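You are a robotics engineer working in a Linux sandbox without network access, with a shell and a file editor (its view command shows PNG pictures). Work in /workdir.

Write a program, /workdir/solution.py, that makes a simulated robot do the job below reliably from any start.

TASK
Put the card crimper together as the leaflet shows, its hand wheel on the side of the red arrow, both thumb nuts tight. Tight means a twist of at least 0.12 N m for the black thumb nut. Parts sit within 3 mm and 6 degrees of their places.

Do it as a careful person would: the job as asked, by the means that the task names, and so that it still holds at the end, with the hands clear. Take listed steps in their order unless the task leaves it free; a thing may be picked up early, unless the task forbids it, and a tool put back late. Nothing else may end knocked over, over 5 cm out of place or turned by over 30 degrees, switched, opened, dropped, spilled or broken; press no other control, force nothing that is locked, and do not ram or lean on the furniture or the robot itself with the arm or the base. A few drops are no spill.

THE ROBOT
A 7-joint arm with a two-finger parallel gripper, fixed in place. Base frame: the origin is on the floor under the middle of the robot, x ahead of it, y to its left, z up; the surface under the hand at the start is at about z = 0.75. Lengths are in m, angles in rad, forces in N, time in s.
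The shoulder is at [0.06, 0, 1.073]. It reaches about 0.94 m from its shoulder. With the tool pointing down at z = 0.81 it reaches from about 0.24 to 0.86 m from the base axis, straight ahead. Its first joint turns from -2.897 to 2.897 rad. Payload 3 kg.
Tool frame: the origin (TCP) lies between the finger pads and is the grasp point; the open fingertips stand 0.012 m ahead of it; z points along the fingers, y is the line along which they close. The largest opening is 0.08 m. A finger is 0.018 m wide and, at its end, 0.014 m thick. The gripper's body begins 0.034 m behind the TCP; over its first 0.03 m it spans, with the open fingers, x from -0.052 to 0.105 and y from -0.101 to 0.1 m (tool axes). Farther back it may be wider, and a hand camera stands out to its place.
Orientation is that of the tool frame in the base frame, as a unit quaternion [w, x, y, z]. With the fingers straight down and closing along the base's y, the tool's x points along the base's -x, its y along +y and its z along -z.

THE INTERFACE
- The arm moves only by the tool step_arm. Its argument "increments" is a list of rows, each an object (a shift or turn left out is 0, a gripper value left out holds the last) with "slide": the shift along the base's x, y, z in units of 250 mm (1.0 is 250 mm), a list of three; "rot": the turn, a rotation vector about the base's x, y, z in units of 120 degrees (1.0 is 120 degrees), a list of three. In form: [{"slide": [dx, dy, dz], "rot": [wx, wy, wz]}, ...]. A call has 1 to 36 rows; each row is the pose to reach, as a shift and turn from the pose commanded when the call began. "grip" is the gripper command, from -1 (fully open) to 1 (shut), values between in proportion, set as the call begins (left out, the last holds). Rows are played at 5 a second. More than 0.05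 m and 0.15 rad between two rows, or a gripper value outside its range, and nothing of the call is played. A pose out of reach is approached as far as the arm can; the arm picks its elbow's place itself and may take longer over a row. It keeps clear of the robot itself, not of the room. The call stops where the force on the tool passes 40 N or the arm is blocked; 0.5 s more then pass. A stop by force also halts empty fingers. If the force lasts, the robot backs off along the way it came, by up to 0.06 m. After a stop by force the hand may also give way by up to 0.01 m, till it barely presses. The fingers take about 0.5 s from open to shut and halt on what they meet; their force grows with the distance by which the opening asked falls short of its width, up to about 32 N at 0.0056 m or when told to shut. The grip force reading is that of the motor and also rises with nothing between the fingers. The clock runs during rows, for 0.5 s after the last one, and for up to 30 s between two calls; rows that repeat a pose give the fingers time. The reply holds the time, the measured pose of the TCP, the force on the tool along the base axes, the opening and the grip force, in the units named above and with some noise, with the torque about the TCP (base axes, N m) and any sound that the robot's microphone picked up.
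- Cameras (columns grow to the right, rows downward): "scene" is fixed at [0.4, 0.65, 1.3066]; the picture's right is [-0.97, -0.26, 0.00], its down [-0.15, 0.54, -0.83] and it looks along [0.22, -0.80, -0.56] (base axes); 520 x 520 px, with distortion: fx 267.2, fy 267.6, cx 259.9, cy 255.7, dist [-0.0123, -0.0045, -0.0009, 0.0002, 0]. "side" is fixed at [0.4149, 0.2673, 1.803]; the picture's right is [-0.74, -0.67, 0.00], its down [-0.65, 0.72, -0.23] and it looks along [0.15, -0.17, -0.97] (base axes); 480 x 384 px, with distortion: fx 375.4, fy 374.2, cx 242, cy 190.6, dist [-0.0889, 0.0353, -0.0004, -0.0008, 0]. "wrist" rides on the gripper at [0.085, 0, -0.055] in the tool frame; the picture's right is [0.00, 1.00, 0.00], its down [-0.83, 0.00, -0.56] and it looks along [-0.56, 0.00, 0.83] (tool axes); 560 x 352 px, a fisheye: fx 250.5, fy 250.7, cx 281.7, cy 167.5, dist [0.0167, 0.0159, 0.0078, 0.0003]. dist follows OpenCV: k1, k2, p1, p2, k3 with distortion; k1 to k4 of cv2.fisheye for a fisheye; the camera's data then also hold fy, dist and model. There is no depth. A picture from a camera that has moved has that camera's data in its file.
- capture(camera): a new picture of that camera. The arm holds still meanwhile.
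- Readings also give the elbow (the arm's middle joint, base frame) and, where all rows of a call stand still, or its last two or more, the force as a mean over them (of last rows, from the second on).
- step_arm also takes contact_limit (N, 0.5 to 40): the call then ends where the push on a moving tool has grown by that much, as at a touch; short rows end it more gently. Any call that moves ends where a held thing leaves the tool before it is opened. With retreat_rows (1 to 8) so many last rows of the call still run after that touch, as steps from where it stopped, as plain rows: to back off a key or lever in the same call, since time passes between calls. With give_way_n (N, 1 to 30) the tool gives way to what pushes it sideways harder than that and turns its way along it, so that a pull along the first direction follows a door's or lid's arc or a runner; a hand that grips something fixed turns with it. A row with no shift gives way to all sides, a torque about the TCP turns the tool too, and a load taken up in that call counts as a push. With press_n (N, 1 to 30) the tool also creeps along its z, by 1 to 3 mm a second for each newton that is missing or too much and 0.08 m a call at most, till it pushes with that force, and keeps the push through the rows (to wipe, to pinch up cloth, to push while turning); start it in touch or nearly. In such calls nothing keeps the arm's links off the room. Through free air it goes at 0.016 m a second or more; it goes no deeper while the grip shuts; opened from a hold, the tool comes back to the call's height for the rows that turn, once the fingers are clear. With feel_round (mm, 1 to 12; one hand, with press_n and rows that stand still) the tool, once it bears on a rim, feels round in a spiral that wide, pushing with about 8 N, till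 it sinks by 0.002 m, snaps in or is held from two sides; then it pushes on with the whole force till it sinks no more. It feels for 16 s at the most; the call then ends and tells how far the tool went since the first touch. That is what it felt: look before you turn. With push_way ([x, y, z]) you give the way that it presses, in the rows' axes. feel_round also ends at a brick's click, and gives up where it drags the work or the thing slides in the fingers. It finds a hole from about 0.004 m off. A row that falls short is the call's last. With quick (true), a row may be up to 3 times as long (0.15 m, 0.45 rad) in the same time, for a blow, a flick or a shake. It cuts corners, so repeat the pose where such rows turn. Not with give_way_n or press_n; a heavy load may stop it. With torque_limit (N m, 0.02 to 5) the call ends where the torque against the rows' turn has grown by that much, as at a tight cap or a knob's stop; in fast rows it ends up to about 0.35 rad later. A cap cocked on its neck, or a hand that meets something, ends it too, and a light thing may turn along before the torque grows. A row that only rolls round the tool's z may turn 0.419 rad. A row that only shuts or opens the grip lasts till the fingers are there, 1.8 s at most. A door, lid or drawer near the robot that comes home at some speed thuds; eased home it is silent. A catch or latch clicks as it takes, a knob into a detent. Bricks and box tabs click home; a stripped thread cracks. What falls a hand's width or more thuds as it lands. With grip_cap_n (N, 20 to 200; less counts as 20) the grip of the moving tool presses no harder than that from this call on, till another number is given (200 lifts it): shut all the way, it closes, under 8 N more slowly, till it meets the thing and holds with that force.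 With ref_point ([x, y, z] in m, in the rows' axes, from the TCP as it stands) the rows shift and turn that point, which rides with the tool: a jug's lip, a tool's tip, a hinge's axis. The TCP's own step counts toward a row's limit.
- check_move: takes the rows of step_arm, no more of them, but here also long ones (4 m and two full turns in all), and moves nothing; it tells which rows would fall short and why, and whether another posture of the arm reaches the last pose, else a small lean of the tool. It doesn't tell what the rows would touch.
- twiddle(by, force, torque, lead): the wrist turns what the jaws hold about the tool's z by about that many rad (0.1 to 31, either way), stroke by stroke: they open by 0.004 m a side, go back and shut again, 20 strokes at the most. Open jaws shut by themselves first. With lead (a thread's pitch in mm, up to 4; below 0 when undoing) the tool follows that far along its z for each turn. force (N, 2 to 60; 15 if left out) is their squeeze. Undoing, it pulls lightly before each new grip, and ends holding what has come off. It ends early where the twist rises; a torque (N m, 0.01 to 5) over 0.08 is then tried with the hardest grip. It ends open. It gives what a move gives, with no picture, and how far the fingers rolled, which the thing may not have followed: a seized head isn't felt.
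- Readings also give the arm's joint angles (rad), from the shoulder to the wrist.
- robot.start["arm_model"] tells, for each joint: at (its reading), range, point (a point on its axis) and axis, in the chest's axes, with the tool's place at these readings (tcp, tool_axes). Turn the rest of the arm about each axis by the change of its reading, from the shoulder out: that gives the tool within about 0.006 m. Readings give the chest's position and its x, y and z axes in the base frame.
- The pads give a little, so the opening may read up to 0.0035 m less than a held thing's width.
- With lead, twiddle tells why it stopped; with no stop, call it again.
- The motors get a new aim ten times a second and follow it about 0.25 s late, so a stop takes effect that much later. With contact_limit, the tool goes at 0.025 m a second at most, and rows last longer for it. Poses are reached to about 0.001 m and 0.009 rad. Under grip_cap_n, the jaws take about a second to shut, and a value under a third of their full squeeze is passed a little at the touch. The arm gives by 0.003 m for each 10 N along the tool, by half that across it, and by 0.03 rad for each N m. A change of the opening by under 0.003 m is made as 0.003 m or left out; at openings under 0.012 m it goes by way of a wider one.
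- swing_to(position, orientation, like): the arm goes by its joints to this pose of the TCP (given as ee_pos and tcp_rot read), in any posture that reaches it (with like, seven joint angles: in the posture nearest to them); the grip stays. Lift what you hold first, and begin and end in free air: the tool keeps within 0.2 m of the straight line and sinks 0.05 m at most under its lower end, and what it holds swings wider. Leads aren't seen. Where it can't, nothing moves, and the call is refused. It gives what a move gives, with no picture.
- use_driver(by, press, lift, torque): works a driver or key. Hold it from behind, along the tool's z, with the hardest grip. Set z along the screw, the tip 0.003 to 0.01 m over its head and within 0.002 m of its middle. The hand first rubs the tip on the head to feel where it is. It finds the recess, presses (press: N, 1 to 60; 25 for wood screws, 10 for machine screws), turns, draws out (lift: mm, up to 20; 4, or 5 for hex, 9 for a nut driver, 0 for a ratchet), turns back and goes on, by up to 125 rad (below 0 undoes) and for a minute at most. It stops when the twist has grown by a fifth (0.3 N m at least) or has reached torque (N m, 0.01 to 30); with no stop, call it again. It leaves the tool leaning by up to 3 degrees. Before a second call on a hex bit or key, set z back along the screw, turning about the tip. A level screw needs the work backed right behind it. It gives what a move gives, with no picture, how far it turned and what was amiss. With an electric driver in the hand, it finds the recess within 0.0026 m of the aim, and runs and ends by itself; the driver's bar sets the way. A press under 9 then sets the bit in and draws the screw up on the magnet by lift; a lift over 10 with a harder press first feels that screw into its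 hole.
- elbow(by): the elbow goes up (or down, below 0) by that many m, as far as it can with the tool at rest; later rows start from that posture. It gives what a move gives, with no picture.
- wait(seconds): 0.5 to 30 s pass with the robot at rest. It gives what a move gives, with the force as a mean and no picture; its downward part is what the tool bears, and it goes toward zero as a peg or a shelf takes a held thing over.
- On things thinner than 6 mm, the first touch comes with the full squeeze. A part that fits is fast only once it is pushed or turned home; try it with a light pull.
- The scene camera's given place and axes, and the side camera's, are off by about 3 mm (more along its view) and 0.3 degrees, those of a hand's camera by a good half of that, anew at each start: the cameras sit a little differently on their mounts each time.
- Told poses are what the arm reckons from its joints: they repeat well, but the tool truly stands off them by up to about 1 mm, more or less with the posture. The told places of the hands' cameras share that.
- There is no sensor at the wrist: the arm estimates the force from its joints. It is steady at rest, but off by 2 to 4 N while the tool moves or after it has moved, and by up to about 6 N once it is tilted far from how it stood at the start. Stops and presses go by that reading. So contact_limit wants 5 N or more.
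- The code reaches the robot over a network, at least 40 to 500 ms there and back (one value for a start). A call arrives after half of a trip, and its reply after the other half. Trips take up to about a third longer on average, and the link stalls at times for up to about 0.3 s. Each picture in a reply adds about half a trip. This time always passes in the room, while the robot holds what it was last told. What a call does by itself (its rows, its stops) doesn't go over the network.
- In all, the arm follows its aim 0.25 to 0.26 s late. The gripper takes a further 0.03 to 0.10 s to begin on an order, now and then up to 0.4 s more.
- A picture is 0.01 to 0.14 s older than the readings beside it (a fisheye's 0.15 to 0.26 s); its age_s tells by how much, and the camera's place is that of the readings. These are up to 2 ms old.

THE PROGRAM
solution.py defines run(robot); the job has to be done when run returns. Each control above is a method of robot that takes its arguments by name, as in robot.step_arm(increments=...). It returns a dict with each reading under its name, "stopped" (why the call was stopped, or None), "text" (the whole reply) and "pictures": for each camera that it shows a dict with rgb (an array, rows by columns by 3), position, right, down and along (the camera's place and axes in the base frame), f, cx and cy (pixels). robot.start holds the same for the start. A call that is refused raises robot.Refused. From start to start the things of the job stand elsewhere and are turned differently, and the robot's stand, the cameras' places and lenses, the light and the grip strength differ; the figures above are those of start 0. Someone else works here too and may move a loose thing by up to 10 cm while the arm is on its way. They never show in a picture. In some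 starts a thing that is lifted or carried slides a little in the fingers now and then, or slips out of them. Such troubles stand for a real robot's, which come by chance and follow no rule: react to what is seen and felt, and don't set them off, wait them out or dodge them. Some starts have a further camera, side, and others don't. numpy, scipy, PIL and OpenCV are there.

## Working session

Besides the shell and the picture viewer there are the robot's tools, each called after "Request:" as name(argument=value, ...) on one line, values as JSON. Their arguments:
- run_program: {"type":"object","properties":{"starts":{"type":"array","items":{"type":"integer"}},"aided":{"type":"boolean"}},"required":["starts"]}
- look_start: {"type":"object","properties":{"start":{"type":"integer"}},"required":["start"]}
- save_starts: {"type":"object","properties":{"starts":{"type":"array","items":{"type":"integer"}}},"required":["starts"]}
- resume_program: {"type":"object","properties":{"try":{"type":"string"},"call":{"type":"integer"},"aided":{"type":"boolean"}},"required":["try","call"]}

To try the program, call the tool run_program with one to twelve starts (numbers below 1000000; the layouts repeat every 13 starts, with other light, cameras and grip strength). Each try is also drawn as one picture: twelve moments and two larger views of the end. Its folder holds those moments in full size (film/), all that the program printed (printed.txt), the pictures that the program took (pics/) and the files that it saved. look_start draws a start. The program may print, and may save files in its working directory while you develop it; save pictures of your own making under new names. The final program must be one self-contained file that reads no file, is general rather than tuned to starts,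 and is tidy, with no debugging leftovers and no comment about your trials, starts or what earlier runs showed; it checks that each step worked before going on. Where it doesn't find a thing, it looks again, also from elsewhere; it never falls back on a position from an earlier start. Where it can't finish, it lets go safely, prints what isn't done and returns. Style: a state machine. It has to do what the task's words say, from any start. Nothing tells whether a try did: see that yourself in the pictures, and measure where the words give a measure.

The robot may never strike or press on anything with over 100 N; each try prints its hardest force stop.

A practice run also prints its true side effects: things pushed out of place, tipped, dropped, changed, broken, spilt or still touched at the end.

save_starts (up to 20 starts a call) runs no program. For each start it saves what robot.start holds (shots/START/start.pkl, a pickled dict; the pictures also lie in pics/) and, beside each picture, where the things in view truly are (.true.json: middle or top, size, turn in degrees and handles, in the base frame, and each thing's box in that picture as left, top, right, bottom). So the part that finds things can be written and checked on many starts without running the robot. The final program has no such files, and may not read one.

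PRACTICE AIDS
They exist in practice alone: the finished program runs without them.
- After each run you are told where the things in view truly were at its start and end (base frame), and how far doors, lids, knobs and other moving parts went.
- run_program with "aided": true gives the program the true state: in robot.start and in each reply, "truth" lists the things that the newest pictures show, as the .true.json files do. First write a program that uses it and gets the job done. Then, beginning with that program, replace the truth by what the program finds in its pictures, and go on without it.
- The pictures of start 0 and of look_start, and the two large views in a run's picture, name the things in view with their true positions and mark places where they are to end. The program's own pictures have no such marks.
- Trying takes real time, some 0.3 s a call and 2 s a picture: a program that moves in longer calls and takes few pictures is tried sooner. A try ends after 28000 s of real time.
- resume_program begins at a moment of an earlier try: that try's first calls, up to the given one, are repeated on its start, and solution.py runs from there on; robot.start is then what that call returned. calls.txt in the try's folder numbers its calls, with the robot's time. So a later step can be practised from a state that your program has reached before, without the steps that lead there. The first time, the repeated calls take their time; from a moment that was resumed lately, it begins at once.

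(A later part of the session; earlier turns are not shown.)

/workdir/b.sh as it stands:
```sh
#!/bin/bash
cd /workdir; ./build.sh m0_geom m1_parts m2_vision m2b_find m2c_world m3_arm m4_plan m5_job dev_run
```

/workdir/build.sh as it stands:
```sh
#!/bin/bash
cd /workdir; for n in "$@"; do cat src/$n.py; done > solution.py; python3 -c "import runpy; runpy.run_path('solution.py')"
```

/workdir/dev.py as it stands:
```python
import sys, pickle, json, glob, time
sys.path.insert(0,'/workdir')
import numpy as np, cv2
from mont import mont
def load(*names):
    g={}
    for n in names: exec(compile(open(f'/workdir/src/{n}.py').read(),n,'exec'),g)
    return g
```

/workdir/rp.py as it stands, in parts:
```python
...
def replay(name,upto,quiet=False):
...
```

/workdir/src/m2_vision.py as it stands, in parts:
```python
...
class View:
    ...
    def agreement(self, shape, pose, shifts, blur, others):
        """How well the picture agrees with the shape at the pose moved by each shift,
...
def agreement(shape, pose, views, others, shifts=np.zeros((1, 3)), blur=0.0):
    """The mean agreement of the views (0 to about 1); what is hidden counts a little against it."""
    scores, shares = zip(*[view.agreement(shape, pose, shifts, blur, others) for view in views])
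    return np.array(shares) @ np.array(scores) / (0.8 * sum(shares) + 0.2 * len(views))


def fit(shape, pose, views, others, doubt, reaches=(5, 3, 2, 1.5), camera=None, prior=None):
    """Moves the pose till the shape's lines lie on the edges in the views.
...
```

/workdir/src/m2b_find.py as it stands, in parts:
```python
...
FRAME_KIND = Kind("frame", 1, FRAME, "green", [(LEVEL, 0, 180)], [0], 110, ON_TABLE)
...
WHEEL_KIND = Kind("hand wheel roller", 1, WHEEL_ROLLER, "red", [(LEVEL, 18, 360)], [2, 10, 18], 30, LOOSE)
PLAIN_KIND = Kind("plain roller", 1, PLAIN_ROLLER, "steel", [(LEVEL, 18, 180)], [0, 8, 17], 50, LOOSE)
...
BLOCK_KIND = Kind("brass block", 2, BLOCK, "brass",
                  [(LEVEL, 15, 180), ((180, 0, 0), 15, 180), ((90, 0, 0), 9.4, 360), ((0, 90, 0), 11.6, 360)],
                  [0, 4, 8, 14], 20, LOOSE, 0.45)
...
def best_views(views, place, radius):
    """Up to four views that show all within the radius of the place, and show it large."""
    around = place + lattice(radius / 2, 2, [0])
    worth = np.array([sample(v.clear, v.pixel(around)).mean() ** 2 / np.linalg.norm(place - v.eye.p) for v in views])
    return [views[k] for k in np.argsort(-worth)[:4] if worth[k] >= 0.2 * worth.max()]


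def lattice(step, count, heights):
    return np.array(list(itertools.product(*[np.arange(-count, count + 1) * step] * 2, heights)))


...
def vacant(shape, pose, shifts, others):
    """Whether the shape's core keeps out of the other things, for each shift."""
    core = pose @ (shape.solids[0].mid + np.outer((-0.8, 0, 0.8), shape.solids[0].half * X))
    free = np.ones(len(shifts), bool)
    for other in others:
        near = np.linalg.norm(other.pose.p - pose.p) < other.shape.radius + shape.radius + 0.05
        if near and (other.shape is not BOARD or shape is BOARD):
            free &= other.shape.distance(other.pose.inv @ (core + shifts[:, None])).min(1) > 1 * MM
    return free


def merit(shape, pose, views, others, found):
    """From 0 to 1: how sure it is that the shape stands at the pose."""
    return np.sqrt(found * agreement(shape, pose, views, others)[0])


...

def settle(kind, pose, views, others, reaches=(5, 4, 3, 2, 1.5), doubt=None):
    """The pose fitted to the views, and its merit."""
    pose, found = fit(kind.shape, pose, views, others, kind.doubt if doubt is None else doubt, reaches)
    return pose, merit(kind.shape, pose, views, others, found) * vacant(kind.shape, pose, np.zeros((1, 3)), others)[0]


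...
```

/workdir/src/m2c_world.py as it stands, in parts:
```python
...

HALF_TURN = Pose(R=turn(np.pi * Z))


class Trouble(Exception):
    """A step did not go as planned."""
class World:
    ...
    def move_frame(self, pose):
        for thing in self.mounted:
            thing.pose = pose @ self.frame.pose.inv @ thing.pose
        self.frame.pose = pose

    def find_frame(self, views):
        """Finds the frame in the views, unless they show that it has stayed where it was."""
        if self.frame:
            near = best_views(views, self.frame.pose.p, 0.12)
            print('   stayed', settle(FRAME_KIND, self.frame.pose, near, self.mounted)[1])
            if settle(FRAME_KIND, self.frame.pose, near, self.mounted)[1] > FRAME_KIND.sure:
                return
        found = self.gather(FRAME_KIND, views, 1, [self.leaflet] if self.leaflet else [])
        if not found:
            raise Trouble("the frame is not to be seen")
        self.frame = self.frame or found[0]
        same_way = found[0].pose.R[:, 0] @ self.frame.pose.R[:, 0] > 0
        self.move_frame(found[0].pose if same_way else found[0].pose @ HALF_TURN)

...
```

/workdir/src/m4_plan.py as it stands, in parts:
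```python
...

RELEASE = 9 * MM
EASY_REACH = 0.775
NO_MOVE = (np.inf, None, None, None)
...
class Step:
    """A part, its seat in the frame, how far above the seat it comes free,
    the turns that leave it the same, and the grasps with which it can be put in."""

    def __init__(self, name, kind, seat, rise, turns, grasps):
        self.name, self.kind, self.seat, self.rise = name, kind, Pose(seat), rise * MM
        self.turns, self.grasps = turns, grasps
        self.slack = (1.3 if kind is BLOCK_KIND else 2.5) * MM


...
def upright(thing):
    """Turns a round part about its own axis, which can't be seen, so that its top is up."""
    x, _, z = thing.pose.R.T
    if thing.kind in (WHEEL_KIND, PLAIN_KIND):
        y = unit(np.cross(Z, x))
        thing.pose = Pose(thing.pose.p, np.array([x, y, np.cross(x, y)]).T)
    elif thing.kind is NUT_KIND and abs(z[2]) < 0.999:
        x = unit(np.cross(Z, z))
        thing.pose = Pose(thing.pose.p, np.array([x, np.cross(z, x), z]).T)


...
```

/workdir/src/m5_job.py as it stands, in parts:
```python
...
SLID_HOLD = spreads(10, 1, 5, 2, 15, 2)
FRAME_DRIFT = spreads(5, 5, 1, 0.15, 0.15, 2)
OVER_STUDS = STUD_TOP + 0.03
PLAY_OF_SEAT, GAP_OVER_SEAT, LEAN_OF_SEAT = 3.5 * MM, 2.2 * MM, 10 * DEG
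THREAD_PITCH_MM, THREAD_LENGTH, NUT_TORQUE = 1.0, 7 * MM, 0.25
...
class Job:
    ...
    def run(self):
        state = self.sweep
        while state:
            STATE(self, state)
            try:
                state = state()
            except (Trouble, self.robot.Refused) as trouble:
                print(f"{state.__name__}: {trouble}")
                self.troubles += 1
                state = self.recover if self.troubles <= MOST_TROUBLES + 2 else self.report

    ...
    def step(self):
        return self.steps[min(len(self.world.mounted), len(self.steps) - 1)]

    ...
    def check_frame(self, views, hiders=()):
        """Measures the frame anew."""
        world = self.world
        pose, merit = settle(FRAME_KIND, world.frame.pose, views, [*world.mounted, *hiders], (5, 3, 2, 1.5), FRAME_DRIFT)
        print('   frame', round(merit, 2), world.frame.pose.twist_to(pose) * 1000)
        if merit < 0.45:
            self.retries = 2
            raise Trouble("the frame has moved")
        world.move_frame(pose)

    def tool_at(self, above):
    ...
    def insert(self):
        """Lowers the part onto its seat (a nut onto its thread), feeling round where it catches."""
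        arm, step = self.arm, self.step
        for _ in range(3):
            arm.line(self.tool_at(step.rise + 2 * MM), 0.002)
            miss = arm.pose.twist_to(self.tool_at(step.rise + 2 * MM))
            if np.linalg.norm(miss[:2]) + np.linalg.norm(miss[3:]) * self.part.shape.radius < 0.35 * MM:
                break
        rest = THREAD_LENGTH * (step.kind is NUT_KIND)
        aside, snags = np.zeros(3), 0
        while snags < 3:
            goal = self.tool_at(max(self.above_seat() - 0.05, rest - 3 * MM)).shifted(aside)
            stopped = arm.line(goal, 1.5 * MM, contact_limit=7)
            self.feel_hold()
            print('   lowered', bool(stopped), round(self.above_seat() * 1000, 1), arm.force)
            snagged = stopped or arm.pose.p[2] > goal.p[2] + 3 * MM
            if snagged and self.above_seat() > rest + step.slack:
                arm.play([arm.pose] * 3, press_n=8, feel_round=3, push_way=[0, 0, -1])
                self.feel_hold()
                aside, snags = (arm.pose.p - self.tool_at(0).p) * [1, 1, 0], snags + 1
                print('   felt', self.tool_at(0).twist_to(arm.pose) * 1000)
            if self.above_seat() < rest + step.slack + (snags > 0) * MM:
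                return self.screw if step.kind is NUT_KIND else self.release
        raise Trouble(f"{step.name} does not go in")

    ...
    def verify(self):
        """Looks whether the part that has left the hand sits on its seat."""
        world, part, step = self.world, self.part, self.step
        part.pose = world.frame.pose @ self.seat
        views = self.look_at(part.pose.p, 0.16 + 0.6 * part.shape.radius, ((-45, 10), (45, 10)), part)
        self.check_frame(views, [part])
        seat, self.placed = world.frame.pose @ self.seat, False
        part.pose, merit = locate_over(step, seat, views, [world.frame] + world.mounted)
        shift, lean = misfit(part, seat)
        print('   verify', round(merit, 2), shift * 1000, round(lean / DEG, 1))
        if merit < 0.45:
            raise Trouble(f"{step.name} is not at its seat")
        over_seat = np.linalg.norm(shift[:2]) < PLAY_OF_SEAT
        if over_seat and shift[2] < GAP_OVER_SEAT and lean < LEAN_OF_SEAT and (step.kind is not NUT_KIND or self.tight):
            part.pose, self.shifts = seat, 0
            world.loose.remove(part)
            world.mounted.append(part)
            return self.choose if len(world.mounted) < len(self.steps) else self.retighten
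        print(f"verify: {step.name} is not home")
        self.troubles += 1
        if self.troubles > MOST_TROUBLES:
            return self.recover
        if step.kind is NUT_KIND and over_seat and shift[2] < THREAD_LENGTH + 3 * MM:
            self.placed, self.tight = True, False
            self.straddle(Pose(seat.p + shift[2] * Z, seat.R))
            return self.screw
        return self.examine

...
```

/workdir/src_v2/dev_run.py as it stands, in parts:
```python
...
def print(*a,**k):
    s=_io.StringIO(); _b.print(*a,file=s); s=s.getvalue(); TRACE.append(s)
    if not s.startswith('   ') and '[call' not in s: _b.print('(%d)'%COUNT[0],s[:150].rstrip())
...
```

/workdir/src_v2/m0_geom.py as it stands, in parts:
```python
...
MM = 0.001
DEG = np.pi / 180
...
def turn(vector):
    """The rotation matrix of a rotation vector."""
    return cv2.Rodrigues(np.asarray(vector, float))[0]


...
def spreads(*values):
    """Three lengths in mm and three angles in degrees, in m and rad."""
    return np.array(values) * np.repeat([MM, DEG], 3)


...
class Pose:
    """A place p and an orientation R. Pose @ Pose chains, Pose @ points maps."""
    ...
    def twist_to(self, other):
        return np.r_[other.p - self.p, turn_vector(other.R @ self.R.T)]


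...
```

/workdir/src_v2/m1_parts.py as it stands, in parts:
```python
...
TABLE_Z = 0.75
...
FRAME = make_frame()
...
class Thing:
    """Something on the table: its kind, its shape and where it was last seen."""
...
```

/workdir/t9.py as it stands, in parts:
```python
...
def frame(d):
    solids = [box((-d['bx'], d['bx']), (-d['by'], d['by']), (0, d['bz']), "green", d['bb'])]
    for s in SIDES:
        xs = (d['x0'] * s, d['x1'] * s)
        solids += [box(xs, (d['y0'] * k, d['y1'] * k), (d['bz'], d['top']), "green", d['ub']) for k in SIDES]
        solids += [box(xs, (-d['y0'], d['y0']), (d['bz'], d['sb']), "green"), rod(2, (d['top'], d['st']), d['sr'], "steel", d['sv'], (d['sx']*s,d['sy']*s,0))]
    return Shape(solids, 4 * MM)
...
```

```bash
cd /workdir && grep -h "mount \[" runs/01[4-8]*/trace.txt | awk '{$1="";$2="";$3="";print}' | uniq | cut -c1-90; grep -n "ALIGN\|   frame\|examine" runs/018_start8/trace.txt | cut -c1-120 | head -60
```

```text
   [-0.901 1.115 0.667 -0.905 -4.031 -5.808]
   [-1.053 -0.397 0.675 -2.417 -4.015 -9.233]
   [-1.669 1.88 0.972 -1.593 -3.014 2.161]
   [-1.19 1.926 0.81 -1.196 -3.767 0.744]
   [-0.827 1.29 1.085 -0.434 -6.229 -3.156]
   [-1.032 0.771 1.005 -1.186 -5.341 -5.207]
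   [-1.222 0.897 0.693 -0.564 -4.491 -5.445]
   [-2.055 1.501 0.344 -1.682 -0.303 -0.381]
   [-2.001 2.273 0.372 -0.144 -0.616 2.167]
   [-1.879 1.811 0.288 -0.288 -1.817 0.552]
   [-2.046 -0.219 0.864 -1.313 2.441 -1.185]
   [-2.341 0.232 0.636 -2.62 7.196 3.97 ]
   [-0.58 0.09 3.28 -1.61 1.23 8.47]
   [-0.8 0.62 2.42 -5.89 -1.47 0.33]
   [-0.7 0.42 3.13 -3.16 -2.63 -5.81]
   [-0.01 0.32 2.99 -2.92 -4.75 -7.14]
   [-0.72 0.71 2.88 -2.53 -4.34 -3.93]
   [-0.34 1.24 2.89 -3.14 -3.11 -1.27]
   [-0.75 0.67 2.51 -5.29 -1.86 -2.79]
   [-0.62 1.4 1.66 -4.18 4.62 3.22]
   [-0.11 0.48 2.73 -4.07 -4.12 -3.84]
   [-0.69 0.07 2.93 -5.89 -0.37 -4.97]
   [-0.75 0.71 2.65 -6.61 -1.56 1.03]
   [-0.2 -0.55 3.62 -8.56 -1.15 -4.82]
   [-0.26 1.13 2.37 -6.14 1.46 2.1 ]
   [-0.54 2.03 1. -0.6 -2.1 -0.19]
   [ 1.12 -1.18 -3.36 -3.7 0.33 1.04]
   [ 0.62 -1.96 -3.62 -3.72 2.03 -7.55]
   [ 1.21 -0.98 -3.31 -3.55 0.19 -2.34]
   [ 0.73 -0.72 -3.94 -4.38 1.85 0.71]
   [ 0.75 -0.53 -3.72 -3.91 1.16 1.39]
   [ 2.23 -0.49 -2.96 -3.27 -2.44 4.32]
   [ 1.41 -0.76 -2.89 -3.32 -1.53 -0.48]
   [ 1.55 -0.49 -3.47 -2.6 -0.84 -0.6 ]
   [ 1.82 -0.76 -3.01 -1.32 -1.1 -3.11]
   [ 1.27 -0.87 -3.27 -3.66 -0.4 -0.51]
   [ 1.7 -0.94 -2.91 -2. -0.92 -3.86]
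   [ 1.41 -2.08 -3.66 -3.8 0.23 -6.81]
   [ 1.3 -1.32 -3.21 -4.37 -0.52 -3.85]
   [ 0.94 -1.33 -3.38 -3.89 1.24 -3.55]
   [ 0.88 -1.69 -3.56 -6.75 0.51 -4.66]
   [-0.81 0.52 2.5 -5.04 -2.22 -3.43]
   [-0.14 0.1 2.3 -4.28 -4.15 -4.96]
   [ 1.53 -1.32 -3.23 -4.11 0.7 -3.41]
   [ 1.71 -1.4 -3.32 -2.88 -1.36 -5.67]
   [ 1.88 -0.13 -2.85 -1.03 -2.24 1.32]
   [ 0.68 0.53 -3.79 -2.34 5.4 3.45]
   mount [-1.8 0.75 2.14 -0.29 0.98 0.3 ]
   mount [-1.27 0.4 0.89 -1.7 -4.1 -1.88]
   mount [ 2.49 0.7 -0.34 -0.75 -1.31 -4.42]
   mount [-1.15 0.08 2.19 -3.25 -1.16 0.5 ]
   mount [ -2.07 -0.25 1.73 -3.91 -4.51 -16.9 ]
   mount [-2.12 0.57 2.54 -3.84 -2.29 0.31]
   mount [ 0.94 -0.57 -1.88 -1.97 -4.81 -2.81]
2:    frame 0.72 [666.52 199.08 752.01]
20:   examine hand wheel roller 0.73 [725.57 461.33 784.18] [-0.19  0.01  0.98]
25:ALIGN [call 52, t 118, cpu 39] [ 0.57  1.09  0.05  1.03 -0.15  0.93 -0.82]
28:   frame 0.82 [-0.    0.37 -0.15  2.19  1.03 -0.32]
30:   frame 0.77 [ 0.06  0.08 -0.09  1.3  -0.35  0.47]
36:   frame 0.82 [-0.44  0.08 -0.08 -0.45  1.41 -1.77]
41:   examine plain roller 0.81 [594.32 510.29 772.89] [-0.11  0.11  0.99]
46:ALIGN [call 83, t 188, cpu 46] [ 0.44  1.03  0.45  1.24 -0.39  1.02 -2.22]
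49:   frame 0.77 [ 0.05  0.1  -0.2   0.02  0.62  2.82]
51:   frame 0.73 [ 0.02 -0.01 -0.02  0.47  0.18  0.36]
56:   frame 0.82 [ 0.32 -0.22  0.03 -1.59 -1.36 -3.34]
61:   examine brass block 0.89 [ 651.5  -110.4   772.46] [-0.  0.  1.]
66:ALIGN [call 113, t 254, cpu 51] [-0.18  0.52 -0.03  2.13 -0.72  0.31 -1.74]
69:   frame 0.79 [ 0.26 -0.34  0.18 -2.64 -0.09  1.93]
71:   frame 0.79 [ 0.04 -0.08 -0.05 -0.92 -0.6   0.35]
76:   frame 0.77 [-0.04  0.39 -0.28  3.27 -0.63 -0.54]
81:   examine brass block 0.83 [ 738.03 -188.18  764.28] [-0. -0.  1.]
86:ALIGN [call 144, t 315, cpu 57] [-0.18  0.99 -0.05  1.19 -0.2   1.24 -0.65]
88:   frame 0.84 [-0.27  0.07  0.17 -0.17  1.56 -0.09]
90:   frame 0.83 [-0.16 -0.06 -0.08 -1.42  1.76 -0.13]
95:   frame 0.86 [ 0.01 -0.12 -0.52 -0.6  -2.37  2.08]
100:   examine bridge 0.79 [706.99 -70.44 770.66] [-0.  0.  1.]
105:ALIGN [call 170, t 367, cpu 62] [ 0.16  0.72 -0.29  1.79  0.3   0.68  1.28]
108:   frame 0.49 [-0.18  0.21  0.55  0.14  1.38 -3.91]
110:   frame 0.43 [-0.06  0.06  0.01  0.01  1.12  0.47]
129:   examine bridge 0.81 [708.36 -70.22 771.04] [-0.  0.  1.]
134:ALIGN [call 226, t 485, cpu 78] [-0.14  0.69  0.03  1.8  -0.03  0.65 -1.65]
137:   frame 0.57 [-0.38 -0.04 -0.21  0.61  0.74 -0.52]
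139:   frame 0.5 [-0.05  0.02  0.01  0.3   0.64  0.26]
144:   frame 0.73 [ 0.31  0.15 -0.93 -0.73 -0.1  -1.37]
149:   examine thumb nut 0.86 [575.5  -52.4  759.17] [-0.2   0.02  0.98]
154:ALIGN [call 256, t 541, cpu 83] [-0.32  0.42  0.15  2.43 -0.39  0.11 -2.33]
157:   frame 0.66 [ 0.06 -0.01  0.54  1.76 -0.89  1.47]
159:   frame 0.68 [ 0.3   0.13  0.2   0.71 -1.75 -0.77]
167:   frame 0.75 [-0.14 -0.6  -0.22 -0.12  0.37  0.38]
172:   examine thumb nut 0.84 [607.2   54.4  761.91] [ 0.1  1.  -0. ]
181:   examine thumb nut 0.71 [607.3  -90.14 770.87] [-0.81  0.59 -0.  ]
190:   examine thumb nut 0.86 [ 610.83 -136.62  765.79] [-0.  0.  1.]
195:ALIGN [call 326, t 847, cpu 103] [ 0.02  0.52 -0.24  2.14  0.24  0.5   0.16]
198:   frame 0.68 [-0.02  0.13  0.13 -1.82  0.11  4.32]
200:   frame 0.65 [-0.14 -0.07  0.14 -1.02  0.16 -1.95]
208:   frame 0.67 [-1.03  0.25 -0.55 -0.51  1.75 -1.07]
```

```bash
cd /workdir && cat > t24.py <<'EOF'
from rp import *
import sys
rng=np.random.default_rng(0)
cf=Job.check_frame
def check(self,views,hiders=()):
    w=self.world; oth=[*w.mounted,*hiders]
    def one(p0):
        T=p0@w.frame.pose.inv
        o=[Thing(t.kind,t.shape,T@t.pose) for t in oth]
        pose,found=fit(FRAME,p0,views,o,FRAME_DRIFT)
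        return found,merit(FRAME,pose,views,o,found),np.linalg.norm((pose.p-w.frame.pose.p))*1000
    t=one(w.frame.pose)
    res=[]
    for d in (0.004,0.008,0.015,0.03,0.06):
        for a in (0,np.pi/2,rng.uniform(0,6.3)):
            res.append(one(w.frame.pose@Pose((d*np.cos(a),d*np.sin(a),0))))
    res=np.array(res); bad=res[res[:,2]>2]
    builtins.print(self.step.name,len(views),'true %.2f %.2f'%t[:2],'wrong found',np.sort(bad[:,0])[::-1][:4].round(2),'merit',np.sort(bad[:,1])[::-1][:4].round(2),len(bad))
    w.move_frame(fit(FRAME,w.frame.pose,views,oth,FRAME_DRIFT)[0])
Job.check_frame=check
J=replay(sys.argv[1],int(sys.argv[2]),True)
EOF
(OMP_NUM_THREADS=1 python3 t24.py 018_start8 180 > o1.txt 2>&1 &  OMP_NUM_THREADS=1 python3 t24.py 018_start9 260 > o2.txt 2>&1; wait); cat o1.txt o2.txt
```

```text
the hand wheel roller 2 true 0.90 0.82 wrong found [0.37 0.37 0.36 0.36] merit [0.35 0.35 0.35 0.35] 12
the hand wheel roller 3 true 0.88 0.77 wrong found [0.4  0.39 0.37 0.35] merit [0.37 0.34 0.33 0.33] 12
the hand wheel roller 2 true 0.84 0.82 wrong found [0.49 0.45 0.44 0.38] merit [0.48 0.48 0.44 0.34] 12
the plain roller 2 true 0.88 0.77 wrong found [0.47 0.4  0.36 0.34] merit [0.36 0.34 0.33 0.3 ] 12
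the plain roller 3 true 0.87 0.73 wrong found [0.46 0.43 0.43 0.41] merit [0.41 0.41 0.34 0.32] 14
the plain roller 2 true 0.84 0.82 wrong found [0.46 0.44 0.43 0.43] merit [0.44 0.44 0.41 0.4 ] 12
a brass block 2 true 0.85 0.79 wrong found [0.45 0.44 0.39 0.39] merit [0.46 0.39 0.34 0.33] 12
a brass block 3 true 0.86 0.79 wrong found [0.46 0.45 0.43 0.38] merit [0.45 0.4  0.4  0.33] 12
a brass block 2 true 0.81 0.77 wrong found [0.46 0.4  0.39 0.36] merit [0.47 0.35 0.35 0.35] 12
a brass block 1 true 0.87 0.84 wrong found [0.49 0.43 0.39 0.39] merit [0.42 0.41 0.34 0.32] 12
a brass block 2 true 0.90 0.83 wrong found [0.48 0.43 0.41 0.41] merit [0.39 0.39 0.36 0.35] 12
a brass block 2 true 0.93 0.86 wrong found [0.55 0.53 0.53 0.44] merit [0.51 0.51 0.49 0.4 ] 12
the bridge 2 true 0.65 0.49 wrong found [0.46 0.39 0.38 0.35] merit [0.27 0.24 0.23 0.22] 14
the bridge 3 true 0.65 0.43 wrong found [0.46 0.43 0.38 0.34] merit [0.27 0.24 0.2  0.19] 14
the hand wheel roller 2 true 0.90 0.83 wrong found [0.41 0.4  0.35 0.32] merit [0.41 0.4  0.38 0.34] 12
the hand wheel roller 3 true 0.89 0.80 wrong found [0.43 0.39 0.34 0.33] merit [0.39 0.38 0.34 0.32] 12
the hand wheel roller 2 true 0.84 0.82 wrong found [0.42 0.42 0.42 0.38] merit [0.42 0.42 0.38 0.36] 12
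the plain roller 2 true 0.75 0.72 wrong found [0.48 0.38 0.36 0.33] merit [0.48 0.36 0.33 0.32] 13
the plain roller 3 true 0.73 0.66 wrong found [0.46 0.45 0.4  0.33] merit [0.43 0.43 0.32 0.31] 14
the plain roller 2 true 0.78 0.75 wrong found [0.44 0.43 0.41 0.39] merit [0.43 0.43 0.39 0.38] 12
a brass block 2 true 0.84 0.77 wrong found [0.4  0.39 0.3  0.3 ] merit [0.36 0.35 0.35 0.33] 12
a brass block 3 true 0.81 0.74 wrong found [0.41 0.36 0.36 0.32] merit [0.36 0.36 0.36 0.35] 12
a brass block 2 true 0.86 0.79 wrong found [0.48 0.46 0.37 0.34] merit [0.44 0.42 0.34 0.3 ] 12
a brass block 2 true 0.77 0.74 wrong found [0.39 0.33 0.33 0.32] merit [0.37 0.35 0.33 0.32] 12
a brass block 3 true 0.80 0.75 wrong found [0.42 0.38 0.37 0.34] merit [0.36 0.35 0.34 0.33] 12
a brass block 2 true 0.90 0.81 wrong found [0.61 0.58 0.57 0.54] merit [0.56 0.53 0.5  0.48] 12
the bridge 2 true 0.78 0.59 wrong found [0.37 0.36 0.36 0.35] merit [0.27 0.25 0.25 0.23] 14
the bridge 3 true 0.76 0.52 wrong found [0.41 0.38 0.37 0.33] merit [0.31 0.23 0.22 0.15] 13
the bridge 2 true 0.89 0.77 wrong found [0.56 0.55 0.47 0.43] merit [0.47 0.46 0.39 0.37] 12
a thumb nut 2 true 0.79 0.71 wrong found [0.48 0.47 0.46 0.35] merit [0.43 0.43 0.42 0.32] 12
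a thumb nut 3 true 0.81 0.71 wrong found [0.49 0.48 0.45 0.44] merit [0.46 0.44 0.42 0.41] 12
a thumb nut 2 true 0.99 0.70 wrong found [0.76 0.55 0.54 0.45] merit [0.53 0.43 0.39 0.36] 12
```

```bash
cd /workdir && cat > t24.py <<'EOF'
from rp import *
import sys,time
rng=np.random.default_rng(0)
def check(self,views,hiders=()):
    w=self.world; oth=[*w.mounted,*hiders]
    def one(p0):
        T=p0@w.frame.pose.inv
        o=[Thing(t.kind,t.shape,T@t.pose) for t in oth]
        pose,found=fit(FRAME,p0,views,o,FRAME_DRIFT)
        sh=lattice(4*MM,10,[0])@pose.R.T
        sc=agreement(FRAME,pose,views,o,sh,2*MM)
        far=np.linalg.norm(sh,axis=1)>6*MM
        return sc[len(sh)//2]/sc[far].max(),merit(FRAME,pose,views,o,found),np.linalg.norm((pose.p-w.frame.pose.p))*1000
    t0=time.time();t=one(w.frame.pose);t0=time.time()-t0
    res=[]
    for d in (0.004,0.008,0.015,0.03,0.06,0.09):
        for a in (0,np.pi/2,rng.uniform(0,6.3)):
            res.append(one(w.frame.pose@Pose((d*np.cos(a),d*np.sin(a),0))))
    res=np.array(res); bad=res[res[:,2]>2]
    k=np.argsort(-bad[:,0])[:3]
    builtins.print(self.step.name,len(views),'true %.2f %.2f'%t[:2],'wrong',bad[k].round(2).tolist(),len(bad),round(t0,2))
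    w.move_frame(fit(FRAME,w.frame.pose,views,oth,FRAME_DRIFT)[0])
Job.check_frame=check
J=replay(sys.argv[1],int(sys.argv[2]),True)
EOF
(OMP_NUM_THREADS=1 python3 t24.py 018_start8 180 > o1.txt 2>&1 &  OMP_NUM_THREADS=1 python3 t24.py 018_start9 300 > o2.txt 2>&1; wait); cat o1.txt o2.txt
```

```text
the hand wheel roller 2 true 2.02 0.82 wrong [[0.82, 0.18, 90.07], [0.8, 0.26, 60.7], [0.66, 0.18, 57.23]] 15 0.22
the hand wheel roller 3 true 2.04 0.77 wrong [[0.83, 0.19, 90.01], [0.81, 0.24, 61.03], [0.8, 0.19, 89.95]] 15 0.21
the hand wheel roller 2 true 1.62 0.82 wrong [[0.85, 0.17, 90.72], [0.75, 0.26, 89.55], [0.66, 0.48, 7.62]] 15 0.26
the plain roller 2 true 2.06 0.77 wrong [[0.93, 0.24, 59.37], [0.82, 0.2, 90.65], [0.79, 0.15, 88.93]] 15 0.18
the plain roller 3 true 2.14 0.73 wrong [[1.48, 0.41, 2.68], [0.97, 0.23, 59.43], [0.87, 0.21, 90.75]] 16 0.2
the plain roller 2 true 1.79 0.82 wrong [[0.83, 0.25, 90.11], [0.69, 0.29, 7.43], [0.66, 0.16, 87.64]] 15 0.21
a brass block 2 true 1.66 0.79 wrong [[0.86, 0.21, 58.55], [0.72, 0.46, 7.32], [0.72, 0.27, 59.21]] 15 0.24
a brass block 3 true 1.65 0.79 wrong [[0.78, 0.2, 57.87], [0.7, 0.2, 89.78], [0.7, 0.45, 6.81]] 15 0.23
a brass block 2 true 1.57 0.77 wrong [[0.73, 0.23, 90.11], [0.7, 0.47, 6.43], [0.67, 0.31, 58.71]] 15 0.21
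a brass block 1 true 1.84 0.84 wrong [[0.78, 0.22, 90.21], [0.64, 0.25, 59.74], [0.57, 0.12, 90.69]] 15 0.11
a brass block 2 true 1.80 0.83 wrong [[0.72, 0.19, 90.66], [0.68, 0.24, 59.95], [0.56, 0.18, 60.22]] 15 0.16
a brass block 2 true 1.50 0.86 wrong [[0.93, 0.23, 59.84], [0.89, 0.28, 90.48], [0.89, 0.34, 59.61]] 15 0.23
the bridge 2 true 2.38 0.49 wrong [[1.24, 0.28, 3.19], [0.88, 0.18, 58.6], [0.84, 0.24, 4.21]] 17 0.17
the bridge 3 true 2.35 0.43 wrong [[1.59, 0.23, 2.85], [1.08, 0.24, 4.0], [0.82, 0.15, 58.02]] 17 0.15
the hand wheel roller 2 true 1.91 0.83 wrong [[0.81, 0.19, 89.94], [0.76, 0.22, 61.45], [0.68, 0.38, 5.63]] 15 0.21
the hand wheel roller 3 true 1.97 0.80 wrong [[0.9, 0.19, 90.19], [0.89, 0.19, 90.62], [0.79, 0.22, 60.9]] 15 0.2
the hand wheel roller 2 true 1.82 0.82 wrong [[0.89, 0.25, 89.8], [0.82, 0.17, 88.0], [0.73, 0.29, 59.67]] 15 0.24
the plain roller 2 true 1.89 0.72 wrong [[1.5, 0.48, 2.54], [0.9, 0.24, 60.25], [0.8, 0.21, 90.97]] 16 0.24
the plain roller 3 true 2.05 0.66 wrong [[1.43, 0.43, 2.44], [0.96, 0.24, 60.45], [0.91, 0.22, 91.17]] 16 0.24
the plain roller 2 true 2.09 0.75 wrong [[0.87, 0.4, 5.42], [0.72, 0.28, 60.46], [0.71, 0.22, 90.12]] 15 0.26
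a brass block 2 true 1.83 0.77 wrong [[0.95, 0.36, 4.56], [0.75, 0.16, 90.4], [0.56, 0.35, 7.81]] 15 0.25
a brass block 3 true 1.74 0.74 wrong [[0.9, 0.17, 89.07], [0.78, 0.18, 90.05], [0.65, 0.34, 9.91]] 15 0.27
a brass block 2 true 1.71 0.79 wrong [[0.81, 0.25, 90.15], [0.79, 0.3, 60.07], [0.6, 0.44, 6.62]] 15 0.21
a brass block 2 true 1.89 0.74 wrong [[0.67, 0.14, 61.38], [0.62, 0.37, 7.29], [0.61, 0.18, 58.56]] 15 0.24
a brass block 3 true 1.73 0.75 wrong [[0.76, 0.17, 59.34], [0.73, 0.16, 89.0], [0.72, 0.17, 57.87]] 15 0.28
a brass block 2 true 1.44 0.81 wrong [[0.98, 0.32, 90.86], [0.84, 0.36, 60.21], [0.79, 0.57, 6.02]] 15 0.16
the bridge 2 true 2.27 0.59 wrong [[1.15, 0.22, 4.17], [0.96, 0.27, 3.56], [0.55, 0.13, 57.67]] 17 0.19
the bridge 3 true 2.31 0.52 wrong [[0.58, 0.12, 28.79], [0.56, 0.09, 58.87], [0.53, 0.07, 89.71]] 15 0.11
the bridge 2 true 1.72 0.77 wrong [[0.92, 0.21, 59.14], [0.78, 0.27, 61.39], [0.73, 0.23, 89.46]] 15 0.2
a thumb nut 2 true 1.33 0.71 wrong [[0.84, 0.42, 4.6], [0.74, 0.22, 59.39], [0.71, 0.19, 89.69]] 15 0.2
a thumb nut 3 true 1.54 0.71 wrong [[0.76, 0.21, 89.56], [0.72, 0.44, 5.69], [0.71, 0.23, 59.92]] 15 0.22
a thumb nut 2 true 1.36 0.70 wrong [[0.88, 0.21, 61.37], [0.88, 0.53, 6.24], [0.84, 0.48, 6.17]] 15 0.19
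a thumb nut 2 true 1.54 0.72 wrong [[0.85, 0.47, 5.72], [0.81, 0.3, 90.41], [0.76, 0.38, 4.32]] 15 0.2
a thumb nut 3 true 1.49 0.66 wrong [[1.07, 0.39, 5.05], [0.75, 0.3, 60.1], [0.75, 0.27, 90.48]] 15 0.22
a thumb nut 2 true 1.37 0.66 wrong [[0.96, 0.25, 89.29], [0.89, 0.3, 61.14], [0.84, 0.24, 58.79]] 14 0.2
```

```bash
cd /workdir && cat > mv.py <<'EOF'
import pickle,glob,sys,numpy as np
for f in sorted(sum([glob.glob(f'runs/{p}*/log.pkl') for p in sys.argv[1:]],[])):
    d=pickle.load(open(f,'rb')); last={}; out=[]
    for n,(name,kw,r) in enumerate(d['calls'],1):
        if isinstance(r,str) or name!='capture': continue
        T=r.get('truth') or []
        for t in T:
            if t['name'] in('brass pressure block','black thumb nut') : continue
            if sum(u['name']==t['name'] for u in T)>1: continue
            c=np.array(t.get('centre',t.get('top')))
            if t['name'] in last and np.linalg.norm(c-last[t['name']][1])>0.008 and abs(c[2]-last[t['name']][1][2])<0.02 and np.linalg.norm(c-last[t['name']][1])<0.15 and c[2]<0.83:
                out.append((t['name'],last[t['name']][0],n,((c-last[t['name']][1])*1000).round().tolist()))
            last[t['name']]=(n,c)
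    print(f.split('/')[1],out)
EOF
python3 mv.py 01[0-8]
```

```text
Traceback (most recent call last):
  File "/workdir/mv.py", line 4, in <module>
    for n,(name,kw,r) in enumerate(d['calls'],1):
                                   ~^^^^^^^^^
KeyError: 'calls'
```

```bash
cd /workdir && sed -i "s/d=pickle.load(open(f,'rb')); last={}; out=\[\]/d=pickle.load(open(f,'rb')); last={}; out=[]\n    if 'calls' not in d: continue/" mv.py && python3 mv.py 01[0-8] | cut -c1-330
```

```text
012_start6 []
014_start0 []
014_start6 []
015_start1 []
015_start3 []
015_start4 []
015_start5 []
017_start3 []
017_start5 [('crimper frame', 41, 52, [-21.0, -30.0, 0.0])]
018_start10 []
018_start11 [('crimper bridge', 216, 223, [1.0, 5.0, -15.0])]
018_start12 []
018_start2 []
018_start7 [('crimper bridge', 386, 398, [-26.0, 29.0, 0.0])]
018_start8 []
018_start9 []
```

```bash
cd /workdir && cat > mv.py <<'EOF'
import pickle,glob,sys,numpy as np,collections
for f in sorted(sum([glob.glob(f'runs/{p}*/log.pkl') for p in sys.argv[1:]],[])):
    d=pickle.load(open(f,'rb')); seen=collections.defaultdict(list); out=[]
    if 'calls' not in d: continue
    for n,(name,kw,r) in enumerate([('capture',{},d['start'])]+d['calls']):
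        if isinstance(r,str) or name!='capture': continue
        for t in r.get('truth') or []:
            c=np.array(t.get('centre',t.get('top')))
            if c[2]>0.80 and t['name'] not in('crimper frame',) and 'leaflet' not in t['name']: continue
            if not any(np.linalg.norm(c-p)<0.004 for _,p in seen[t['name']]): seen[t['name']].append((n,c))
    print(f.split('/')[1])
    for k,v in seen.items():
        lim={'brass pressure block':2,'black thumb nut':2,'hand wheel roller':2}.get(k,1)
        if len(v)>lim: print('    ',k,[(n,(p*1000).round().astype(int).tolist()) for n,p in v])
EOF
python3 mv.py 01[2-8] | cut -c1-250
```

```text
012_start6
014_start0
014_start6
     black thumb nut [(0, [662, -203, 766]), (0, [574, -312, 760]), (205, [646, -255, 766])]
015_start1
     black thumb nut [(0, [377, -506, 766]), (0, [239, -594, 762]), (234, [211, -558, 786]), (241, [211, -559, 758])]
015_start3
     brass pressure block [(0, [568, -31, 759]), (0, [668, -172, 773]), (181, [627, -78, 799]), (193, [569, -24, 759]), (220, [553, 28, 759]), (354, [547, -97, 793]), (362, [548, -95, 765])]
     crimper bridge [(0, [727, -78, 771]), (498, [545, 174, 755])]
015_start4
015_start5
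017_start3
     brass pressure block [(0, [568, -31, 759]), (0, [668, -172, 773]), (150, [527, -36, 789]), (157, [529, -37, 765]), (174, [569, -19, 765])]
     black thumb nut [(0, [684, 52, 758]), (0, [648, 56, 763]), (274, [706, -78, 789]), (281, [708, -78, 766]), (322, [627, -18, 796]), (330, [626, -18, 771]), (341, [628, -58, 793]), (348, [634, -58, 766])]
017_start5
     crimper frame [(0, [476, 608, 820]), (52, [455, 578, 820])]
     hand wheel roller [(0, [318, 842, 785]), (74, [303, 627, 799]), (82, [305, 624, 771]), (108, [460, 588, 794])]
     brass pressure block [(0, [579, 337, 762]), (0, [596, 424, 773]), (217, [528, 337, 792]), (224, [534, 334, 765])]
     black thumb nut [(0, [560, 498, 766]), (0, [661, 385, 766]), (332, [555, 499, 766])]
018_start10
     black thumb nut [(0, [638, -22, 761]), (0, [620, -188, 766]), (579, [703, 75, 783]), (586, [703, 77, 758])]
018_start11
     brass pressure block [(0, [546, -155, 759]), (0, [681, -322, 759]), (118, [547, -292, 791]), (125, [548, -293, 765]), (168, [507, -152, 791]), (175, [508, -150, 765])]
     crimper bridge [(0, [707, -173, 771]), (216, [506, -173, 770]), (223, [507, -168, 755])]
018_start12
     brass pressure block [(0, [710, 300, 773]), (0, [594, 454, 773]), (124, [631, 338, 773])]
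018_start2
018_start7
     crimper bridge [(0, [722, 370, 771]), (398, [696, 399, 771])]
018_start8
     black thumb nut [(0, [608, 55, 763]), (0, [575, -52, 760]), (290, [607, -89, 797]), (299, [608, -90, 771]), (310, [608, -130, 794]), (317, [611, -136, 766])]
018_start9
     brass pressure block [(0, [546, -221, 759]), (0, [645, -256, 773]), (145, [508, -260, 789]), (152, [509, -262, 765])]
```

```bash
cd /workdir && python3 - <<'EOF'
import re
def sub(f,a,b,n=1):
    s=open(f).read(); assert s.count(a)>=1,(f,a); open(f,'w').write(s.replace(a,b) if n==0 else s.replace(a,b,n))
f='src/m2b_find.py'
sub(f,'''    """Whether the shape's core keeps out of the other things, for each shift."""
    core = pose @ (shape.solids[0].mid + np.outer((-0.8, 0, 0.8), shape.solids[0].half * X))
    free = np.ones(len(shifts), bool)
''','''    """Whether the shape's core keeps out of the table and the other things, for each shift."""
    core = pose @ (shape.solids[0].mid + np.outer((-0.8, 0, 0.8), shape.solids[0].half * X))
    free = core[:, 2].min() + shifts[:, 2] > TABLE_Z
''')
sub(f,'''def settle(kind,''','''def stands_out(shape, pose, views, others):
    """Whether the views agree better with the shape at the pose than at any place round it."""
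    shifts = lattice(4 * MM, 10, [0]) @ pose.R.T
    scores = agreement(shape, pose, views, others, shifts, 2 * MM)
    return scores[len(shifts) // 2] > 1.1 * scores[np.linalg.norm(shifts, axis=1) > 6 * MM].max()


def settle(kind,''')
f='src/m2c_world.py'
sub(f,'''HALF_TURN = Pose(R=turn(np.pi * Z))
''','''HALF_TURN = Pose(R=turn(np.pi * Z))
FRAME_DRIFT = spreads(5, 5, 1, 0.15, 0.15, 2)
''')
sub(f,'''    def find_frame(self, views):
        """Finds the frame in the views, unless they show that it has stayed where it was."""
        if self.frame:
            near = best_views(views, self.frame.pose.p, 0.12)
            print('   stayed', settle(FRAME_KIND, self.frame.pose, near, self.mounted)[1])
            if settle(FRAME_KIND, self.frame.pose, near, self.mounted)[1] > FRAME_KIND.sure:
                return
''','''    def follow_frame(self, views, hiders=()):
        """Measures the frame anew; tells whether it is still about where it was."""
        others = [*self.mounted, *hiders]
        pose, merit = settle(FRAME_KIND, self.frame.pose, views, others, (5, 3, 2, 1.5), FRAME_DRIFT)
        stayed = merit > 0.3 and stands_out(FRAME, pose, views, others)
        print('   frame', round(merit, 2), stayed, self.frame.pose.twist_to(pose) * 1000)
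        if stayed:
            self.move_frame(pose)
        return stayed

    def find_frame(self, views):
        """Finds the frame in the views, unless they show that it has stayed where it was."""
        if self.frame and self.follow_frame(best_views(views, self.frame.pose.p, 0.12)):
            return
''')
f='src/m5_job.py'
sub(f,'''FRAME_DRIFT = spreads(5, 5, 1, 0.15, 0.15, 2)
''','')
sub(f,'''        """Measures the frame anew."""
        world = self.world
        pose, merit = settle(FRAME_KIND, world.frame.pose, views, [*world.mounted, *hiders], (5, 3, 2, 1.5), FRAME_DRIFT)
        print('   frame', round(merit, 2), world.frame.pose.twist_to(pose) * 1000)
        if merit < 0.45:
            self.retries = 2
            raise Trouble("the frame has moved")
        world.move_frame(pose)
''','''        if not self.world.follow_frame(views, hiders):
            self.retries = 2
            raise Trouble("the frame has moved")
''')
sub(f,"PLAY_OF_SEAT, GAP_OVER_SEAT, LEAN_OF_SEAT = 3.5 * MM, 2.2 * MM, 10 * DEG","PLAY_OF_SEAT, LEAN_OF_SEAT = 3.5 * MM, 10 * DEG")
sub(f,"shift[2] < GAP_OVER_SEAT","shift[2] < step.seen_slack")
f='src/m4_plan.py'
sub(f,'''        self.slack = (1.3 if kind is BLOCK_KIND else 2.5) * MM
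''','''        self.felt_slack = (1.3 if kind is BLOCK_KIND else 2.5) * MM
        self.seen_slack = (7 if kind in ROLLERS else 2.2) * MM
''')
sub(f,'''    """A part, its seat in the frame, how far above the seat it comes free,
    the turns that leave it the same, and the grasps with which it can be put in."""''','''    """A part, its seat in the frame, how far above the seat it comes free, the turns that
    leave it the same, and the grasps with which it can be put in. The slacks are
    how far above the seat it may seem, by feel and by sight, when it is home."""''')
sub(f,"(WHEEL_KIND, PLAIN_KIND)","ROLLERS",0)
sub(f,"RELEASE = 9 * MM\n","ROLLERS = (WHEEL_KIND, PLAIN_KIND)\nRELEASE = 9 * MM\n")
sub('src/m5_job.py',"step.slack","step.felt_slack",0)
EOF
./b.sh && cat > t25.py <<'EOF'
from rp import *
import sys
J=replay(sys.argv[1],int(sys.argv[2]),False)
EOF
(OMP_NUM_THREADS=1 python3 t25.py 018_start7 228 > o1.txt 2>&1 &  OMP_NUM_THREADS=1 python3 t25.py 018_start10 75 > o2.txt 2>&1; wait); tail -n 25 o1.txt; tail -n 12 o2.txt
```

```text
   examine bridge 0.83 [722.148 369.476 770.823] [-0.  0.  1.]
   plan 0.01 False [0. 0. 3.] [ 0.  0. -1.] 0.07200000000000001 [0.424 0.477 0.871]
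PICK 165
   last look 0.79 [-0.357  1.139  0.039 -3.594 -1.46  -1.878]
   gap 0.056 [ 2.   1.1 -0.6]
ALIGN 172
   hold 0 [0.63 0.6  0.18] [-0.036 -0.653 -0.304  3.519 -1.274 -3.569]
   hold 0 [0.68 0.66 0.2 ] [ 0.016 -0.033 -0.03  -0.169 -1.435 -0.27 ]
   frame 0.4 True [-0.454 -1.152  0.328 -0.437  0.898 -5.59 ]
   hold 0 [0.05 0.01 0.03] [ 0.004  0.003  0.003  0.197  0.083 -0.004]
align: the bridge sits askew in the fingers
RECOVER 188
ALIGN 189
   hold 0 [0.05 0.01 0.02] [-0.017  0.01   0.     0.09   0.14  -0.058]
align: the bridge sits askew in the fingers
RECOVER 190
ALIGN 191
   hold 2 [0.09 0.04 0.09] [ -15.681    0.217  -14.379   -6.689 -194.499   -3.792]
align: the bridge sits askew in the fingers
RECOVER 192
SET_DOWN 193
RECOVER 193
SWEEP 193
   frame 0.66 True [ 0.044  0.123  0.617 -0.388 -0.901 -4.441]
OVERVIEW 206
   hold 0 [0.62 0.59 0.16] [-0.034  0.032 -0.041  0.018 -0.942 -0.494]
   frame 0.74 True [-0.036 -0.068  0.034 -0.897  0.004  0.208]
INSERT 60
   lowered False 28.2 [ 0.7  1.8 -4.3]
   lowered True 0.8 [-0.1 -0.8 -5.1]
RELEASE 65
VERIFY 67
   frame 0.79 True [-0.195  0.695 -0.059  1.87   0.229 -0.476]
   over [0.84, 0.79]
   verify 0.84 [-0.501 -1.548  3.057] 2.2
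CHOOSE 73
EXAMINE 73
```

```bash
cd /workdir && python3 - <<'EOF'
f='src/m5_job.py'
s=open(f).read()
s=s.replace("except (Trouble, self.robot.Refused) as trouble:","except (Trouble, self.robot.Refused, ValueError, ArithmeticError) as trouble:")
open(f,'w').write(s)
EOF
./b.sh && rm -rf src_v3 && cp -r src src_v3
```

```text
(no output)
```

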